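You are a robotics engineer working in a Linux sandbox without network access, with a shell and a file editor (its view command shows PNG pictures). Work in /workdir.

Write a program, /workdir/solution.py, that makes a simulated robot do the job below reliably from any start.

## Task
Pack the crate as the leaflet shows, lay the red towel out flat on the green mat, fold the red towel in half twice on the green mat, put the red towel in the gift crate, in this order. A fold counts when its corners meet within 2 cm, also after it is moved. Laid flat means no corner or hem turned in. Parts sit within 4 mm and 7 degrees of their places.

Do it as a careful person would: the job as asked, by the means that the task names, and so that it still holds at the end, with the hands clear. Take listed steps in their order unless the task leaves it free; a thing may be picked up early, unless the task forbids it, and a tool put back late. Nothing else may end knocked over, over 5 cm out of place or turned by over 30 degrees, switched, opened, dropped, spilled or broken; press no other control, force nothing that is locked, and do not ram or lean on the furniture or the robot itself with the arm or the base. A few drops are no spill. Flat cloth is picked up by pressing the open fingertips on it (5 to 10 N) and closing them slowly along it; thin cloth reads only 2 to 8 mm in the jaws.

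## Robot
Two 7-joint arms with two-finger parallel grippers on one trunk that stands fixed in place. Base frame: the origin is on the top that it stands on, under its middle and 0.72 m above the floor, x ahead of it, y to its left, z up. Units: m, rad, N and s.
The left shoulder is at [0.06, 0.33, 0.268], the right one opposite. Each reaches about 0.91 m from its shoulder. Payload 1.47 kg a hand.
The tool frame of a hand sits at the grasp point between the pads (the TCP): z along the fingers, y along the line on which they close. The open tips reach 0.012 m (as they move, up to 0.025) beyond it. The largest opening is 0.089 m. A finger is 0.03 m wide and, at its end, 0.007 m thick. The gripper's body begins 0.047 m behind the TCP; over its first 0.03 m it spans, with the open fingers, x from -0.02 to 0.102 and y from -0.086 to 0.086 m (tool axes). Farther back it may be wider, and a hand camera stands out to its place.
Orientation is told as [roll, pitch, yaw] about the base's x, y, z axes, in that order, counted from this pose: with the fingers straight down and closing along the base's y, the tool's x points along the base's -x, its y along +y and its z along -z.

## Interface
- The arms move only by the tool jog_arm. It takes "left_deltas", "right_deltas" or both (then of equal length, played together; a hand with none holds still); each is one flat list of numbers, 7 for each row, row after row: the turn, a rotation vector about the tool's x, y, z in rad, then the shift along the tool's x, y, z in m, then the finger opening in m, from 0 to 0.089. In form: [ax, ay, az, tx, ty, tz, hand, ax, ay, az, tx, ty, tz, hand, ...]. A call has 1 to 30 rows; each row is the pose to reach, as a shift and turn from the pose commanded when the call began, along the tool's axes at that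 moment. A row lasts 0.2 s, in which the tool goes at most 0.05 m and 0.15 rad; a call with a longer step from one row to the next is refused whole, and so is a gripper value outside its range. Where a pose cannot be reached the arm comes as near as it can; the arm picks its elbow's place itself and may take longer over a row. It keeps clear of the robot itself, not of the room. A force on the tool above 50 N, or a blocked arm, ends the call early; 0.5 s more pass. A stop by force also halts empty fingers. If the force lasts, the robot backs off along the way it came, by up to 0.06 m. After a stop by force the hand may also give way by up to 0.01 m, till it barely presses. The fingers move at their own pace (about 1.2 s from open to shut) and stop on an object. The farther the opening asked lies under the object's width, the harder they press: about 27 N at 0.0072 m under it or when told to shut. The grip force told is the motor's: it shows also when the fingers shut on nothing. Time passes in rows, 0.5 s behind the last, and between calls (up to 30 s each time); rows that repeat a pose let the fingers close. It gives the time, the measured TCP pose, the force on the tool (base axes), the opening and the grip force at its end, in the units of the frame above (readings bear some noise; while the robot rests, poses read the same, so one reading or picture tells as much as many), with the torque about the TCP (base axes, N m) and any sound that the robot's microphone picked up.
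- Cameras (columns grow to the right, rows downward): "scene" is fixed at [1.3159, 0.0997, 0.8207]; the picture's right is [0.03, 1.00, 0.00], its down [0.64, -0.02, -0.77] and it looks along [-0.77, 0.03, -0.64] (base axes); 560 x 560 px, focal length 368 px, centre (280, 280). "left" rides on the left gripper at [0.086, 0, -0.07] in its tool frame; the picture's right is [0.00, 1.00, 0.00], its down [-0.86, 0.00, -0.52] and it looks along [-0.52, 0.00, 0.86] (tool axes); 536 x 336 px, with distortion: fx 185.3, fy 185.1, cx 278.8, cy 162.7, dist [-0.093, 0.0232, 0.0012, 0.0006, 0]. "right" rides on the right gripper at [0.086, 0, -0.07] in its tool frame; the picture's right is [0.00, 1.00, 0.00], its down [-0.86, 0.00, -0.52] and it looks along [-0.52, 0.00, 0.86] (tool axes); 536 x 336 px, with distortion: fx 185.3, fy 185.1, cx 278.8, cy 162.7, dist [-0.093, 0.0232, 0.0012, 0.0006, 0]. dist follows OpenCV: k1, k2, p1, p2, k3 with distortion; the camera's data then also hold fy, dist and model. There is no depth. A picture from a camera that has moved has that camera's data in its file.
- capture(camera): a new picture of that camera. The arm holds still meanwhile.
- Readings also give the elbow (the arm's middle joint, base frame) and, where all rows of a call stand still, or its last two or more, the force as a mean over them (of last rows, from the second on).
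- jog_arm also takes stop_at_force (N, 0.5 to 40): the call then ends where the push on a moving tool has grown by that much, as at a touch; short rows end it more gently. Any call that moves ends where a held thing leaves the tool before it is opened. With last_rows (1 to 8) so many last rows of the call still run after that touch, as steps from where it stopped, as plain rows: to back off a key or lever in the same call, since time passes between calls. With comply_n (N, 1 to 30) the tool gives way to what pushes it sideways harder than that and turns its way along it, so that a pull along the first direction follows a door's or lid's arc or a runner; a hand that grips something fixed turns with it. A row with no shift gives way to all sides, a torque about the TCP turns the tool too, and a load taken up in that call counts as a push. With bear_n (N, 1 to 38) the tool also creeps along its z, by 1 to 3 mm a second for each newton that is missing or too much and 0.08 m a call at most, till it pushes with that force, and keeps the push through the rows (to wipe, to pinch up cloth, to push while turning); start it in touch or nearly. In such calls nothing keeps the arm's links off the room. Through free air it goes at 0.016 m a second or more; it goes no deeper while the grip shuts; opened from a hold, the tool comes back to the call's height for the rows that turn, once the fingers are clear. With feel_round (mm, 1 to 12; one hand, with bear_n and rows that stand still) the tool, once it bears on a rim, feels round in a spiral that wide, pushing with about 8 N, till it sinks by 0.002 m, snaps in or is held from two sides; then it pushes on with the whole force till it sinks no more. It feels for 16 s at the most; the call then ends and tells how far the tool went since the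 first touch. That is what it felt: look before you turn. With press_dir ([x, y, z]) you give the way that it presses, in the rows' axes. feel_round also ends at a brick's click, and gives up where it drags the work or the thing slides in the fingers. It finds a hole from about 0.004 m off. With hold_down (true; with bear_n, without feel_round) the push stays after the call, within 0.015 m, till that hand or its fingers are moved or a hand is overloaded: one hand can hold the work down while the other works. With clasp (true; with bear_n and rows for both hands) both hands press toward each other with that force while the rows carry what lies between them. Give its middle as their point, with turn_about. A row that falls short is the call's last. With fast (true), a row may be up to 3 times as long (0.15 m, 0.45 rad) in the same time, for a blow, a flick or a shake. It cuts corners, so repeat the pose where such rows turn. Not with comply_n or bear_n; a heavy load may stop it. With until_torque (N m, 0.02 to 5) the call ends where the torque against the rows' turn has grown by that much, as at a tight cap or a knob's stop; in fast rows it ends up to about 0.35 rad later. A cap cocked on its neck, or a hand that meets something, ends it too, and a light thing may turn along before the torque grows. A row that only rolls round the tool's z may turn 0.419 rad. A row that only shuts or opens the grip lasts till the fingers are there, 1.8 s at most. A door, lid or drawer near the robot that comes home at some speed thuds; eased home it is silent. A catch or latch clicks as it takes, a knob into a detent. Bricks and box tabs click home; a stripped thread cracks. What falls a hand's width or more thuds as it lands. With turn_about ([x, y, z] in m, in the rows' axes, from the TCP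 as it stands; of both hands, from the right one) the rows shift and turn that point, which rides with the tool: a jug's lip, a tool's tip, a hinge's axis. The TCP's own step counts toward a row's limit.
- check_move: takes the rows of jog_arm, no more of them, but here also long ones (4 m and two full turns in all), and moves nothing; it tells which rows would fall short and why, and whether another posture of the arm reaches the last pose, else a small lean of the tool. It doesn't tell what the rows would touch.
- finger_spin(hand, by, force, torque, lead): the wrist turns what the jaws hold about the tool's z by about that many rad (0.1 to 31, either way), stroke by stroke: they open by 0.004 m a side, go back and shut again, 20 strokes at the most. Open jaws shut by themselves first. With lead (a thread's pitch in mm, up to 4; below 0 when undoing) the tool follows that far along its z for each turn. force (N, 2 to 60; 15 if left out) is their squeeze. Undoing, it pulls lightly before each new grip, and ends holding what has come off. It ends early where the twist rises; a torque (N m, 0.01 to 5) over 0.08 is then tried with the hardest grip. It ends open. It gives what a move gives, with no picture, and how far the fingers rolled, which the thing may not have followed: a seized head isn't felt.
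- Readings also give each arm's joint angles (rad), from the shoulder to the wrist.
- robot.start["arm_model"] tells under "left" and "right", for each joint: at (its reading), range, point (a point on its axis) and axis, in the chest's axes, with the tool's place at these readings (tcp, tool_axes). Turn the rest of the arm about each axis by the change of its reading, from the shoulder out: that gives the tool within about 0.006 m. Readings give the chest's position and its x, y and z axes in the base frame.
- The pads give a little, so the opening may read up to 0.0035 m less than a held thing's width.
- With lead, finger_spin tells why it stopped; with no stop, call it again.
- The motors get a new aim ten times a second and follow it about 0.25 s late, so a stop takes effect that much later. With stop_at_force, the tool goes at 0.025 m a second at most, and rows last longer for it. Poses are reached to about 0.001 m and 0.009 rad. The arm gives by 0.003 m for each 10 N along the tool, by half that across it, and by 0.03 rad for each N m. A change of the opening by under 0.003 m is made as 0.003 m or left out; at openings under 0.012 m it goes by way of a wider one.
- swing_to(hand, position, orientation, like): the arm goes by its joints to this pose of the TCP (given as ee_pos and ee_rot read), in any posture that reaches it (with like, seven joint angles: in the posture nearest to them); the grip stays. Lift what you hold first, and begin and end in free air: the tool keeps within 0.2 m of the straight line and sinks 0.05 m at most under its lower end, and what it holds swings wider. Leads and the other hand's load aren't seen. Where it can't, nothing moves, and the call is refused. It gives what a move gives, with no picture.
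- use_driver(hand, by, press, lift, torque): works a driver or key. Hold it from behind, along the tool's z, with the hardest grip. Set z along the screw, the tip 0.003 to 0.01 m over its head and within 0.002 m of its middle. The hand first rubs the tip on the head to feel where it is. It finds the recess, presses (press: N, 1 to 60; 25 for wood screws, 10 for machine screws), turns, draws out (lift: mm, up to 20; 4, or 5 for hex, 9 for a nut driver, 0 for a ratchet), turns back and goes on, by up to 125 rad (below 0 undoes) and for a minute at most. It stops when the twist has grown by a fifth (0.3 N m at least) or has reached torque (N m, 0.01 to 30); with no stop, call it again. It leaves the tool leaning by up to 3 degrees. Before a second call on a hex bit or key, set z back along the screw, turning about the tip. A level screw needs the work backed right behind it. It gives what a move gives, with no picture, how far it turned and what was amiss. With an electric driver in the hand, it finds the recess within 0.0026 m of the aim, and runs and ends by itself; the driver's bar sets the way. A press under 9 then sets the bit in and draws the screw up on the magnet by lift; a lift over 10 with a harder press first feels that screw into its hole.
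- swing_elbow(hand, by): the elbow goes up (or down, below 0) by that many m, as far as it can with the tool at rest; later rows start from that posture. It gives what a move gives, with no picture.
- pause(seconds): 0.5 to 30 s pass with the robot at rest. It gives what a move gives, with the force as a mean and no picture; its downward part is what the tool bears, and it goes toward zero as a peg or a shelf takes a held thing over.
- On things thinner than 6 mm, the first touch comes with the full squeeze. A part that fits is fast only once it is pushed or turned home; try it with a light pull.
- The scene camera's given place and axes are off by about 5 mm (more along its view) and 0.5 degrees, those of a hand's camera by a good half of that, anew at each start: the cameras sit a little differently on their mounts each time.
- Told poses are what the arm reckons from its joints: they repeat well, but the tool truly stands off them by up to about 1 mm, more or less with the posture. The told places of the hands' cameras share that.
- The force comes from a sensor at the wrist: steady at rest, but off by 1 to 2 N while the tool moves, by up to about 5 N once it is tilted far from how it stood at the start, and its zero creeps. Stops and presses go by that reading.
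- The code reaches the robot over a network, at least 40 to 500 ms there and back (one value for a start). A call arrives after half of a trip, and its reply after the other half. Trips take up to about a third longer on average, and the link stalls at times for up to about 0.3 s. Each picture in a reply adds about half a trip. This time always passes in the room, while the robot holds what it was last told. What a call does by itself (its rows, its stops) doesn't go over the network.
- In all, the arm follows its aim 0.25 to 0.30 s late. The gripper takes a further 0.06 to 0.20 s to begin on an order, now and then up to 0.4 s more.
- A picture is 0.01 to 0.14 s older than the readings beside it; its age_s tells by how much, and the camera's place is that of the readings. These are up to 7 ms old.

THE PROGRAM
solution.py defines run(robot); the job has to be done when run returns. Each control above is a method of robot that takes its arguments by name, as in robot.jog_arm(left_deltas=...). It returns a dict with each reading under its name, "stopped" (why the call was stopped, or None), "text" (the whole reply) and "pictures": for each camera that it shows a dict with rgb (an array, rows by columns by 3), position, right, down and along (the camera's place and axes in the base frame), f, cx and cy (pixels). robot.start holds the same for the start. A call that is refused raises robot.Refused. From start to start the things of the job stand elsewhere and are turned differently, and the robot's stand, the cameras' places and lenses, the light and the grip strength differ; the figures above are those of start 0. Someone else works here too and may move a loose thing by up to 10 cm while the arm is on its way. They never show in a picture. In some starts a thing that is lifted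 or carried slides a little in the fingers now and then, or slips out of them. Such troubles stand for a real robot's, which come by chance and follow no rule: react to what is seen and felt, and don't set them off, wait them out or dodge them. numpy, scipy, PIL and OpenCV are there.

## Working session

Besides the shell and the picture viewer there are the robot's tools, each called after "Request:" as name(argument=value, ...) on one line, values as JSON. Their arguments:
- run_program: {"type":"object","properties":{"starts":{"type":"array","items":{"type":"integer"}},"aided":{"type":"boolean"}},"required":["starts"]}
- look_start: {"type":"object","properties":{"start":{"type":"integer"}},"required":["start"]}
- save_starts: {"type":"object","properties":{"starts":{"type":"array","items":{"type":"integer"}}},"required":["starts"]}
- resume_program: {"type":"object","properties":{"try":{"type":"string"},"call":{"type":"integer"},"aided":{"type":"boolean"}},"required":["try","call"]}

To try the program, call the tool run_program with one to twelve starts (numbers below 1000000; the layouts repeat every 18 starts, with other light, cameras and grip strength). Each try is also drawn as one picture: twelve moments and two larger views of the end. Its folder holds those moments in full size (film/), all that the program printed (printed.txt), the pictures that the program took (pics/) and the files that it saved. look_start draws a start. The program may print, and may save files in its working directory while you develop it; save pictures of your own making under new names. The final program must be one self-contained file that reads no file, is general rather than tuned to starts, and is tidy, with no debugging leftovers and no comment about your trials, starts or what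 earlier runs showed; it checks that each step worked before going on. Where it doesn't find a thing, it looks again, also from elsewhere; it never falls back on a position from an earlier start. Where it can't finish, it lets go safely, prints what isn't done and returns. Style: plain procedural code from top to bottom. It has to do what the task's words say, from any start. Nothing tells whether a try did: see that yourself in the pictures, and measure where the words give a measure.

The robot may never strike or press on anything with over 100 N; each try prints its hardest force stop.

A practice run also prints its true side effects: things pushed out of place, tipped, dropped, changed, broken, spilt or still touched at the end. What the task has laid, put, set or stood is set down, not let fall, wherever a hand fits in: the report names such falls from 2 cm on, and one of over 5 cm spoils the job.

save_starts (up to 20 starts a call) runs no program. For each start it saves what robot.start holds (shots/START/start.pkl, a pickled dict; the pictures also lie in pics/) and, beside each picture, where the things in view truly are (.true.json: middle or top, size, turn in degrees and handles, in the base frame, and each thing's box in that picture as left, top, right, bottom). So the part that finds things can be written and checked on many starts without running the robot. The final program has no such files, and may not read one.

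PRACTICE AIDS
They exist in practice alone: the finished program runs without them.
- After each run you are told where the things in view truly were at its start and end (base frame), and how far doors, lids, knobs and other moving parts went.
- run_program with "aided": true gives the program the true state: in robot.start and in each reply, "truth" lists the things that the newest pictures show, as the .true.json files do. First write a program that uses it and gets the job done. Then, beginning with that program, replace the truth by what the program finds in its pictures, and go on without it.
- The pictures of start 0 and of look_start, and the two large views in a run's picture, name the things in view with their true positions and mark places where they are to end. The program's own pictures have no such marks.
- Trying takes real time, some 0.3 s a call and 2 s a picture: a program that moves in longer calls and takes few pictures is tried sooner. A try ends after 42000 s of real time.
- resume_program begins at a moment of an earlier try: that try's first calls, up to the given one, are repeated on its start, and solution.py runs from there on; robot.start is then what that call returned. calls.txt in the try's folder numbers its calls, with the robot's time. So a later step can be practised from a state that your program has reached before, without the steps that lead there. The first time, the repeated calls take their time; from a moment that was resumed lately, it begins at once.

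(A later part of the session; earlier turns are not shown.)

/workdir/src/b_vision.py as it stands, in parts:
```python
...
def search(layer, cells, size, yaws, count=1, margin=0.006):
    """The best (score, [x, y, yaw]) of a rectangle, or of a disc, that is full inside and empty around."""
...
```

Request:
run_program(starts=[100,101,102,103,104,105,106,107,108,109,110,115], aided=true)

```text
start 100: the program ran to its end; ended at 688 s after 364 calls; force stops 0; side effects: none; picture: runs/112_start100/film.png
truly, at the start (base frame, m): long divider middle [0.544, 0.056, 0.031], turned -135.0 degrees; short divider middle [0.47, 0.067, 0.031], turned -135.0 degrees; short divider middle [0.428, 0.11, 0.031], turned -135.0 degrees; greeting board middle [0.527, 0.166, 0.049], turned 135.0 degrees; tea tin middle [0.698, 0.023, 0.035], turned -17.0 degrees; candle tin middle [0.696, 0.172, 0.031], turned -133.0 degrees; cocoa tin middle [0.628, 0.218, 0.033], turned 141.0 degrees; red towel middle [0.251, 0.411, 0.026], its own corners [[0.287, 0.428, 0.011], [0.181, 0.509, 0.004], [0.306, 0.351, 0.048], [0.359, 0.316, 0.004]], 22% lying open; green mat top [0.29, 0.368, 0.003], turned 135.0 degrees; gift crate top [0.064, 0.686, 0.005], turned 135.0 degrees; gift crate leaflet middle [0.331, -0.102, 0.133], turned 136.0 degrees
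truly, at the end (base frame, m): long divider middle [-0.003, 0.615, 0.03], turned -45.0 degrees; short divider middle [0.053, 0.665, 0.007], turned 161.0 degrees; short divider middle [-0.055, 0.619, 0.03], turned -135.0 degrees; greeting board middle [0.527, 0.166, 0.049], turned 135.0 degrees; tea tin middle [0.698, 0.023, 0.035], turned -17.0 degrees; candle tin middle [0.696, 0.172, 0.031], turned -133.0 degrees; cocoa tin middle [0.628, 0.218, 0.033], turned 141.0 degrees; red towel middle [0.251, 0.411, 0.026], its own corners [[0.287, 0.428, 0.011], [0.181, 0.509, 0.004], [0.306, 0.351, 0.048], [0.359, 0.316, 0.004]], 22% lying open; green mat top [0.29, 0.368, 0.003], turned 135.0 degrees; gift crate top [0.064, 0.685, 0.005], turned 135.0 degrees; gift crate middle [0.033, 0.653, 0.021], turned 135.0 degrees; gift crate leaflet middle [0.331, -0.102, 0.133], turned 136.0 degrees
Once more: the second short divider did not go in
Once more: the left arm could not go where it was sent
Once more: the second short divider is not where it was

start 101: the program ran to its end; ended at 502 s after 288 calls; force stops 0; side effects: none; picture: runs/112_start101/film.png
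truly, at the start (base frame, m): long divider middle [0.544, 0.056, 0.031], turned -135.0 degrees; short divider middle [0.47, 0.067, 0.031], turned -135.0 degrees; short divider middle [0.428, 0.11, 0.031], turned -135.0 degrees; greeting board middle [0.527, 0.166, 0.049], turned 135.0 degrees; tea tin middle [0.659, 0.03, 0.035], turned 150.0 degrees; candle tin middle [0.73, 0.131, 0.031], turned -124.0 degrees; cocoa tin middle [0.61, 0.228, 0.033], turned -100.0 degrees; red towel middle [0.32, 0.317, 0.025], its own corners [[0.353, 0.324, 0.004], [0.224, 0.372, 0.004], [0.358, 0.242, 0.044], [0.442, 0.239, 0.004]], 21% lying open; green mat top [0.29, 0.368, 0.003], turned 135.0 degrees; gift crate top [0.064, 0.686, 0.005], turned 135.0 degrees; gift crate leaflet middle [0.384, -0.145, 0.133], turned 136.0 degrees
truly, at the end (base frame, m): long divider middle [-0.003, 0.619, 0.03], turned -45.0 degrees; short divider middle [0.0, 0.568, 0.03], turned -135.0 degrees; short divider middle [-0.055, 0.623, 0.03], turned -135.0 degrees; greeting board middle [0.612, 0.2, 0.028], turned -116.0 degrees; tea tin middle [0.025, 0.533, 0.04], turned -64.0 degrees; candle tin middle [-0.033, 0.59, 0.036], turned 30.0 degrees; cocoa tin middle [-0.089, 0.647, 0.038], turned 44.0 degrees; red towel middle [0.32, 0.317, 0.025], its own corners [[0.353, 0.324, 0.004], [0.224, 0.372, 0.004], [0.358, 0.242, 0.044], [0.442, 0.239, 0.004]], 21% lying open; gift crate top [0.065, 0.688, 0.005], turned 135.0 degrees; gift crate leaflet middle [0.384, -0.145, 0.133], turned 136.0 degrees
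Once more: the left arm could not go where it was sent
Once more: the greeting board is not where it was
Once more: the fingers missed the greeting board

start 102: the program ran to its end; ended at 415 s after 208 calls; force stops 0; side effects: none; picture: runs/112_start102/film.png
truly, at the start (base frame, m): long divider middle [0.544, 0.056, 0.031], turned -135.0 degrees; short divider middle [0.47, 0.067, 0.031], turned -135.0 degrees; short divider middle [0.428, 0.11, 0.031], turned -135.0 degrees; greeting board middle [0.527, 0.166, 0.049], turned 135.0 degrees; tea tin middle [0.547, -0.038, 0.035], turned 168.0 degrees; candle tin middle [0.695, 0.024, 0.031], turned 128.0 degrees; cocoa tin middle [0.612, 0.247, 0.033], turned -96.0 degrees; red towel middle [0.29, 0.318, 0.024], its own corners [[0.321, 0.336, 0.004], [0.21, 0.337, 0.004], [0.337, 0.259, 0.027], [0.419, 0.232, 0.004]], 23% lying open; green mat top [0.29, 0.368, 0.003], turned 135.0 degrees; gift crate top [0.064, 0.686, 0.005], turned 135.0 degrees; gift crate leaflet middle [0.379, -0.135, 0.133], turned 139.0 degrees
truly, at the end (base frame, m): long divider middle [-0.003, 0.618, 0.03], turned -45.0 degrees; short divider middle [0.001, 0.567, 0.03], turned -135.0 degrees; short divider middle [-0.054, 0.622, 0.03], turned -135.0 degrees; greeting board middle [-0.065, 0.557, 0.065], turned -45.0 degrees; tea tin middle [0.026, 0.534, 0.04], turned -21.0 degrees; candle tin middle [-0.03, 0.591, 0.036], turned -72.0 degrees; cocoa tin middle [-0.088, 0.646, 0.038], turned 46.0 degrees; red towel middle [0.29, 0.318, 0.024], its own corners [[0.321, 0.336, 0.004], [0.21, 0.337, 0.004], [0.337, 0.259, 0.027], [0.419, 0.232, 0.004]], 23% lying open; green mat top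 [0.29, 0.368, 0.003], turned 135.0 degrees; gift crate top [0.066, 0.687, 0.005], turned 135.0 degrees; gift crate middle [0.034, 0.655, 0.021], turned 135.0 degrees; gift crate leaflet middle [0.379, -0.135, 0.133], turned 139.0 degrees

start 103: the program ran to its end; ended at 448 s after 211 calls; force stops 0; side effects: none; picture: runs/112_start103/film.png
truly, at the start (base frame, m): long divider middle [0.544, 0.056, 0.031], turned -135.0 degrees; short divider middle [0.47, 0.067, 0.031], turned -135.0 degrees; short divider middle [0.428, 0.11, 0.031], turned -135.0 degrees; greeting board middle [0.527, 0.166, 0.049], turned 135.0 degrees; tea tin middle [0.661, 0.059, 0.035], turned -73.0 degrees; candle tin middle [0.694, 0.203, 0.031], turned -126.0 degrees; cocoa tin middle [0.61, 0.27, 0.033], turned -108.0 degrees; red towel middle [0.269, 0.386, 0.025], its own corners [[0.279, 0.375, 0.004], [0.181, 0.463, 0.009], [0.311, 0.311, 0.047], [0.346, 0.314, 0.004]], 20% lying open; green mat top [0.29, 0.368, 0.003], turned 135.0 degrees; gift crate top [0.064, 0.686, 0.005], turned 135.0 degrees; gift crate leaflet middle [0.409, -0.148, 0.133], turned 136.0 degrees
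truly, at the end (base frame, m): long divider middle [-0.005, 0.618, 0.03], turned -45.0 degrees; short divider middle [-0.001, 0.567, 0.03], turned -134.0 degrees; short divider middle [-0.057, 0.621, 0.03], turned -135.0 degrees; greeting board middle [-0.068, 0.555, 0.065], turned -45.0 degrees; tea tin middle [0.023, 0.534, 0.04], turned 88.0 degrees; candle tin middle [-0.033, 0.589, 0.036], turned 18.0 degrees; cocoa tin middle [-0.091, 0.646, 0.038], turned 37.0 degrees; red towel middle [0.269, 0.386, 0.025], its own corners [[0.279, 0.375, 0.004], [0.181, 0.463, 0.009], [0.311, 0.311, 0.047], [0.346, 0.314, 0.004]], 20% lying open; green mat top [0.29, 0.368, 0.003], turned 135.0 degrees; gift crate top [0.063, 0.686, 0.005], turned 135.0 degrees; gift crate middle [0.031, 0.654, 0.021], turned 135.0 degrees; gift crate leaflet middle [0.409, -0.148, 0.133], turned 136.0 degrees
Once more: the left arm could not go where it was sent

start 104: the program ran to its end; ended at 264 s after 153 calls; force stops 0; side effects: none; picture: runs/112_start104/film.png
truly, at the start (base frame, m): long divider middle [0.544, 0.056, 0.031], turned -135.0 degrees; short divider middle [0.47, 0.067, 0.031], turned -135.0 degrees; short divider middle [0.428, 0.11, 0.031], turned -135.0 degrees; greeting board middle [0.527, 0.166, 0.049], turned 135.0 degrees; tea tin middle [0.607, 0.26, 0.035], turned 34.0 degrees; candle tin middle [0.764, 0.031, 0.031], turned -167.0 degrees; cocoa tin middle [0.657, 0.188, 0.033], turned 3.0 degrees; red towel middle [0.329, 0.382, 0.025], its own corners [[0.359, 0.404, 0.008], [0.248, 0.409, 0.004], [0.371, 0.319, 0.042], [0.462, 0.299, 0.004]], 23% lying open; green mat top [0.29, 0.368, 0.003], turned 135.0 degrees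; gift crate top [0.064, 0.686, 0.005], turned 135.0 degrees; gift crate leaflet middle [0.383, -0.117, 0.133], turned 135.0 degrees
truly, at the end (base frame, m): long divider middle [-0.005, 0.619, 0.03], turned -45.0 degrees; short divider middle [-0.001, 0.567, 0.03], turned -134.0 degrees; short divider middle [-0.056, 0.623, 0.03], turned -135.0 degrees; greeting board middle [0.527, 0.166, 0.049], turned 135.0 degrees; tea tin middle [0.607, 0.26, 0.035], turned 34.0 degrees; candle tin middle [0.764, 0.031, 0.031], turned -167.0 degrees; cocoa tin middle [0.657, 0.188, 0.033], turned 3.0 degrees; red towel middle [0.329, 0.382, 0.025], its own corners [[0.359, 0.404, 0.008], [0.248, 0.409, 0.004], [0.371, 0.319, 0.042], [0.462, 0.299, 0.004]], 23% lying open; green mat top [0.29, 0.368, 0.003], turned 135.0 degrees; gift crate top [0.064, 0.687, 0.005], turned 135.0 degrees; gift crate leaflet middle [0.383, -0.117, 0.133], turned 135.0 degrees
Once more: the tea tin is not where it was
Once more: the tea tin is not where it was
Once more: the tea tin is not where it was

start 105: the program ran to its end; ended at 452 s after 209 calls; force stops 0; side effects: none; picture: runs/112_start105/film.png
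truly, at the start (base frame, m): long divider middle [0.544, 0.056, 0.031], turned -135.0 degrees; short divider middle [0.47, 0.067, 0.031], turned -135.0 degrees; short divider middle [0.428, 0.11, 0.031], turned -135.0 degrees; greeting board middle [0.527, 0.166, 0.049], turned 135.0 degrees; tea tin middle [0.567, 0.003, 0.035], turned 98.0 degrees; candle tin middle [0.682, 0.178, 0.031], turned -45.0 degrees; cocoa tin middle [0.608, 0.266, 0.033], turned 116.0 degrees; red towel middle [0.324, 0.374, 0.022], its own corners [[0.344, 0.394, 0.006], [0.254, 0.425, 0.004], [0.362, 0.321, 0.033], [0.409, 0.277, 0.004]], 27% lying open; green mat top [0.29, 0.368, 0.003], turned 135.0 degrees; gift crate top [0.064, 0.686, 0.005], turned 135.0 degrees; gift crate leaflet middle [0.378, -0.154, 0.133], turned 140.0 degrees
truly, at the end (base frame, m): long divider middle [-0.004, 0.618, 0.03], turned -45.0 degrees; short divider middle [0.0, 0.566, 0.03], turned -135.0 degrees; short divider middle [-0.055, 0.621, 0.03], turned -135.0 degrees; greeting board middle [-0.064, 0.556, 0.065], turned -45.0 degrees; tea tin middle [0.025, 0.532, 0.04], turned -95.0 degrees; candle tin middle [-0.032, 0.589, 0.036], turned 103.0 degrees; cocoa tin middle [-0.087, 0.645, 0.038], turned -103.0 degrees; red towel middle [0.324, 0.374, 0.022], its own corners [[0.344, 0.394, 0.006], [0.254, 0.425, 0.004], [0.362, 0.321, 0.033], [0.409, 0.277, 0.004]], 27% lying open; green mat top [0.29, 0.368, 0.003], turned 135.0 degrees; gift crate top [0.065, 0.686, 0.005], turned 135.0 degrees; gift crate middle [0.033, 0.654, 0.021], turned 135.0 degrees; gift crate leaflet middle [0.378, -0.154, 0.133], turned 140.0 degrees

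start 106: the program ran to its end; ended at 486 s after 206 calls; force stops 0; side effects: none; picture: runs/112_start106/film.png
truly, at the start (base frame, m): long divider middle [0.544, 0.056, 0.031], turned -135.0 degrees; short divider middle [0.47, 0.067, 0.031], turned -135.0 degrees; short divider middle [0.428, 0.11, 0.031], turned -135.0 degrees; greeting board middle [0.527, 0.166, 0.049], turned 135.0 degrees; tea tin middle [0.686, 0.038, 0.035], turned 82.0 degrees; candle tin middle [0.783, 0.156, 0.031], turned 81.0 degrees; cocoa tin middle [0.554, -0.029, 0.033], turned -95.0 degrees; red towel middle [0.318, 0.314, 0.026], its own corners [[0.338, 0.298, 0.004], [0.245, 0.392, 0.004], [0.336, 0.247, 0.035], [0.406, 0.223, 0.004]], 22% lying open; green mat top [0.29, 0.368, 0.003], turned 135.0 degrees; gift crate top [0.064, 0.686, 0.005], turned 135.0 degrees; gift crate leaflet middle [0.41, -0.147, 0.133], turned 136.0 degrees
truly, at the end (base frame, m): long divider middle [-0.004, 0.618, 0.03], turned -45.0 degrees; short divider middle [-0.001, 0.566, 0.03], turned -135.0 degrees; short divider middle [-0.056, 0.621, 0.03], turned -135.0 degrees; greeting board middle [-0.066, 0.557, 0.065], turned -45.0 degrees; tea tin middle [0.023, 0.534, 0.04], turned -119.0 degrees; candle tin middle [-0.032, 0.589, 0.036], turned -131.0 degrees; cocoa tin middle [-0.089, 0.647, 0.038], turned 74.0 degrees; red towel middle [0.318, 0.314, 0.026], its own corners [[0.338, 0.298, 0.004], [0.245, 0.392, 0.004], [0.336, 0.247, 0.035], [0.406, 0.223, 0.004]], 22% lying open; green mat top [0.29, 0.368, 0.003], turned 135.0 degrees; gift crate top [0.064, 0.686, 0.005], turned 135.0 degrees; gift crate middle [0.032, 0.654, 0.021], turned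 135.0 degrees; gift crate leaflet middle [0.41, -0.147, 0.133], turned 136.0 degrees

start 107: the program ran to its end; ended at 390 s after 161 calls; force stops 0; side effects: none; picture: runs/112_start107/film.png
truly, at the start (base frame, m): long divider middle [0.544, 0.056, 0.031], turned -135.0 degrees; short divider middle [0.47, 0.067, 0.031], turned -135.0 degrees; short divider middle [0.428, 0.11, 0.031], turned -135.0 degrees; greeting board middle [0.527, 0.166, 0.049], turned 135.0 degrees; tea tin middle [0.575, -0.041, 0.035], turned 79.0 degrees; candle tin middle [0.65, 0.231, 0.031], turned -139.0 degrees; cocoa tin middle [0.563, 0.267, 0.033], turned 103.0 degrees; red towel middle [0.26, 0.365, 0.026], its own corners [[0.28, 0.357, 0.004], [0.183, 0.413, 0.004], [0.295, 0.301, 0.034], [0.329, 0.28, 0.004]], 23% lying open; green mat top [0.29, 0.368, 0.003], turned 135.0 degrees; gift crate top [0.064, 0.686, 0.005], turned 135.0 degrees; gift crate leaflet middle [0.383, -0.15, 0.133], turned 137.0 degrees
truly, at the end (base frame, m): long divider middle [-0.004, 0.618, 0.03], turned -45.0 degrees; short divider middle [-0.001, 0.567, 0.03], turned -135.0 degrees; short divider middle [-0.055, 0.622, 0.03], turned -135.0 degrees; greeting board middle [-0.066, 0.558, 0.065], turned -45.0 degrees; tea tin middle [0.023, 0.533, 0.04], turned -112.0 degrees; candle tin middle [-0.033, 0.591, 0.036], turned 4.0 degrees; cocoa tin middle [-0.089, 0.646, 0.038], turned -145.0 degrees; red towel middle [0.26, 0.365, 0.026], its own corners [[0.28, 0.357, 0.004], [0.183, 0.413, 0.004], [0.295, 0.301, 0.034], [0.329, 0.28, 0.004]], 23% lying open; green mat top [0.29, 0.368, 0.003], turned 135.0 degrees; gift crate top [0.065, 0.686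, 0.005], turned 135.0 degrees; gift crate middle [0.033, 0.655, 0.021], turned 135.0 degrees; gift crate leaflet middle [0.383, -0.15, 0.133], turned 137.0 degrees

start 108: the program ran to its end; ended at 318 s after 201 calls; force stops 0; side effects: none; picture: runs/112_start108/film.png
truly, at the start (base frame, m): long divider middle [0.544, 0.056, 0.031], turned -135.0 degrees; short divider middle [0.47, 0.067, 0.031], turned -135.0 degrees; short divider middle [0.428, 0.11, 0.031], turned -135.0 degrees; greeting board middle [0.527, 0.166, 0.049], turned 135.0 degrees; tea tin middle [0.68, 0.007, 0.035], turned -120.0 degrees; candle tin middle [0.754, 0.131, 0.031], turned 161.0 degrees; cocoa tin middle [0.668, 0.228, 0.033], turned 122.0 degrees; red towel middle [0.336, 0.376, 0.029], its own corners [[0.353, 0.35, 0.004], [0.265, 0.429, 0.004], [0.355, 0.317, 0.061], [0.426, 0.279, 0.004]], 21% lying open; green mat top [0.29, 0.368, 0.003], turned 135.0 degrees; gift crate top [0.064, 0.686, 0.005], turned 135.0 degrees; gift crate leaflet middle [0.383, -0.144, 0.133], turned 133.0 degrees
truly, at the end (base frame, m): long divider middle [-0.003, 0.618, 0.03], turned -45.0 degrees; short divider middle [0.47, 0.363, 0.007], turned -137.0 degrees; short divider middle [-0.055, 0.622, 0.03], turned -135.0 degrees; greeting board middle [0.527, 0.166, 0.049], turned 135.0 degrees; tea tin middle [0.68, 0.007, 0.035], turned -120.0 degrees; candle tin middle [0.754, 0.131, 0.031], turned 161.0 degrees; cocoa tin middle [0.668, 0.228, 0.033], turned 122.0 degrees; red towel middle [0.337, 0.376, 0.029], its own corners [[0.353, 0.35, 0.004], [0.265, 0.429, 0.004], [0.359, 0.316, 0.06], [0.426, 0.279, 0.004]], 21% lying open; green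 mat top [0.29, 0.368, 0.003], turned 135.0 degrees; gift crate top [0.065, 0.686, 0.005], turned 135.0 degrees; gift crate leaflet middle [0.383, -0.144, 0.133], turned 133.0 degrees
Once more: the left arm could not go where it was sent
Once more: the second short divider is not where it was
Once more: the second short divider is not where it was

start 109: the program ran to its end; ended at 375 s after 183 calls; force stops 0; side effects: none; picture: runs/112_start109/film.png
truly, at the start (base frame, m): long divider middle [0.544, 0.056, 0.031], turned -135.0 degrees; short divider middle [0.47, 0.067, 0.031], turned -135.0 degrees; short divider middle [0.428, 0.11, 0.031], turned -135.0 degrees; greeting board middle [0.527, 0.166, 0.049], turned 135.0 degrees; tea tin middle [0.587, 0.246, 0.035], turned -74.0 degrees; candle tin middle [0.721, 0.116, 0.031], turned 111.0 degrees; cocoa tin middle [0.589, -0.099, 0.033], turned 147.0 degrees; red towel middle [0.315, 0.428, 0.024], its own corners [[0.346, 0.414, 0.004], [0.23, 0.488, 0.004], [0.356, 0.358, 0.047], [0.421, 0.341, 0.004]], 22% lying open; green mat top [0.29, 0.368, 0.003], turned 135.0 degrees; gift crate top [0.064, 0.686, 0.005], turned 135.0 degrees; gift crate leaflet middle [0.364, -0.171, 0.133], turned 135.0 degrees
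truly, at the end (base frame, m): long divider middle [-0.004, 0.619, 0.03], turned -45.0 degrees; short divider middle [-0.001, 0.567, 0.03], turned -135.0 degrees; short divider middle [-0.055, 0.622, 0.03], turned -135.0 degrees; greeting board middle [-0.066, 0.556, 0.065], turned -45.0 degrees; tea tin middle [0.026, 0.533, 0.04], turned 54.0 degrees; candle tin middle [-0.031, 0.589, 0.036], turned -96.0 degrees; cocoa tin middle [-0.088, 0.645, 0.038], turned -39.0 degrees; red towel middle [0.315, 0.428, 0.024], its own corners [[0.346, 0.414, 0.004], [0.23, 0.488, 0.004], [0.356, 0.358, 0.047], [0.421, 0.341, 0.004]], 22% lying open; green mat top [0.29, 0.368, 0.003], turned 135.0 degrees; gift crate top [0.064, 0.686, 0.005], turned 135.0 degrees; gift crate middle [0.032, 0.655, 0.021], turned 135.0 degrees; gift crate leaflet middle [0.364, -0.171, 0.133], turned 135.0 degrees

start 110: the program ran to its end; ended at 396 s after 205 calls; force stops 0; side effects: none; picture: runs/112_start110/film.png
truly, at the start (base frame, m): long divider middle [0.544, 0.056, 0.031], turned -135.0 degrees; short divider middle [0.47, 0.067, 0.031], turned -135.0 degrees; short divider middle [0.428, 0.11, 0.031], turned -135.0 degrees; greeting board middle [0.527, 0.166, 0.049], turned 135.0 degrees; tea tin middle [0.655, 0.223, 0.035], turned 138.0 degrees; candle tin middle [0.712, 0.157, 0.031], turned -137.0 degrees; cocoa tin middle [0.63, -0.013, 0.033], turned -48.0 degrees; red towel middle [0.321, 0.337, 0.024], its own corners [[0.337, 0.36, 0.01], [0.214, 0.341, 0.004], [0.396, 0.326, 0.04], [0.473, 0.302, 0.004]], 24% lying open; green mat top [0.29, 0.368, 0.003], turned 135.0 degrees; gift crate top [0.064, 0.686, 0.005], turned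 135.0 degrees; gift crate leaflet middle [0.38, -0.133, 0.133], turned 132.0 degrees
truly, at the end (base frame, m): long divider middle [-0.004, 0.618, 0.03], turned -45.0 degrees; short divider middle [-0.056, 0.621, 0.03], turned -135.0 degrees; short divider middle [0.049, 0.732, 0.007], turned -39.0 degrees; greeting board middle [0.527, 0.166, 0.049], turned 135.0 degrees; tea tin middle [0.655, 0.223, 0.035], turned 138.0 degrees; candle tin middle [0.712, 0.157, 0.031], turned -137.0 degrees; cocoa tin middle [0.63, -0.013, 0.033], turned -48.0 degrees; red towel middle [0.321, 0.337, 0.024], its own corners [[0.337, 0.36, 0.01], [0.214, 0.341, 0.004], [0.396, 0.326, 0.04], [0.473, 0.302, 0.004]], 24% lying open; green mat top [0.29, 0.368, 0.003], turned 135.0 degrees; gift crate top [0.064, 0.686, 0.005], turned 135.0 degrees; gift crate leaflet middle [0.38, -0.133, 0.133], turned 132.0 degrees
Once more: the left arm could not go where it was sent
Once more: the left arm could not go where it was sent
Once more: the second short divider is not where it was
Once more: the second short divider is not where it was
Once more: the second short divider is not where it was

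start 115: the program ran to its end; ended at 80 s after 41 calls; force stops 0; side effects: none; picture: runs/112_start115/film.png
truly, at the start (base frame, m): long divider middle [0.65, -0.345, 0.031], turned 180.0 degrees; short divider middle [0.58, -0.285, 0.031], turned -180.0 degrees; short divider middle [0.58, -0.225, 0.031], turned -180.0 degrees; greeting board middle [0.69, -0.255, 0.049], turned 90.0 degrees; tea tin middle [0.806, -0.333, 0.035], turned 111.0 degrees; candle tin middle [0.635, -0.418, 0.031], turned 14.0 degrees; cocoa tin middle [0.758, -0.226, 0.033], turned 87.0 degrees; red towel middle [0.648, 0.08, 0.027], its own corners [[0.683, 0.072, 0.004], [0.615, 0.154, 0.004], [0.63, 0.007, 0.049], [0.678, -0.069, 0.004]], 21% lying open; green mat top [0.665, 0.055, 0.003], turned 90.0 degrees; gift crate top [0.73, 0.44, 0.005], turned 90.0 degrees; gift crate leaflet middle [0.432, -0.325, 0.136], turned 89.0 degrees; square stamp middle [0.26, 0.47, 0.016], turned -78.0 degrees
truly, at the end (base frame, m): long divider middle [0.65, -0.345, 0.031], turned 180.0 degrees; short divider middle [0.58, -0.285, 0.031], turned -180.0 degrees; short divider middle [0.58, -0.225, 0.031], turned -180.0 degrees; greeting board middle [0.69, -0.255, 0.049], turned 90.0 degrees; tea tin middle [0.806, -0.333, 0.035], turned 111.0 degrees; candle tin middle [0.635, -0.418, 0.031], turned 14.0 degrees; cocoa tin middle [0.758, -0.226, 0.033], turned 87.0 degrees; red towel middle [0.648, 0.08, 0.027], its own corners [[0.683, 0.072, 0.004], [0.615, 0.154, 0.004], [0.63, 0.007, 0.049], [0.678, -0.069, 0.004]], 21% lying open; green mat top [0.665, 0.055, 0.003], turned 90.0 degrees; gift crate top [0.73, 0.44, 0.005], turned 90.0 degrees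; gift crate middle [0.685, 0.44, 0.021], turned 90.0 degrees; gift crate leaflet middle [0.432, -0.325, 0.136], turned 89.0 degrees
Once more: the left arm could not go where it was sent
```

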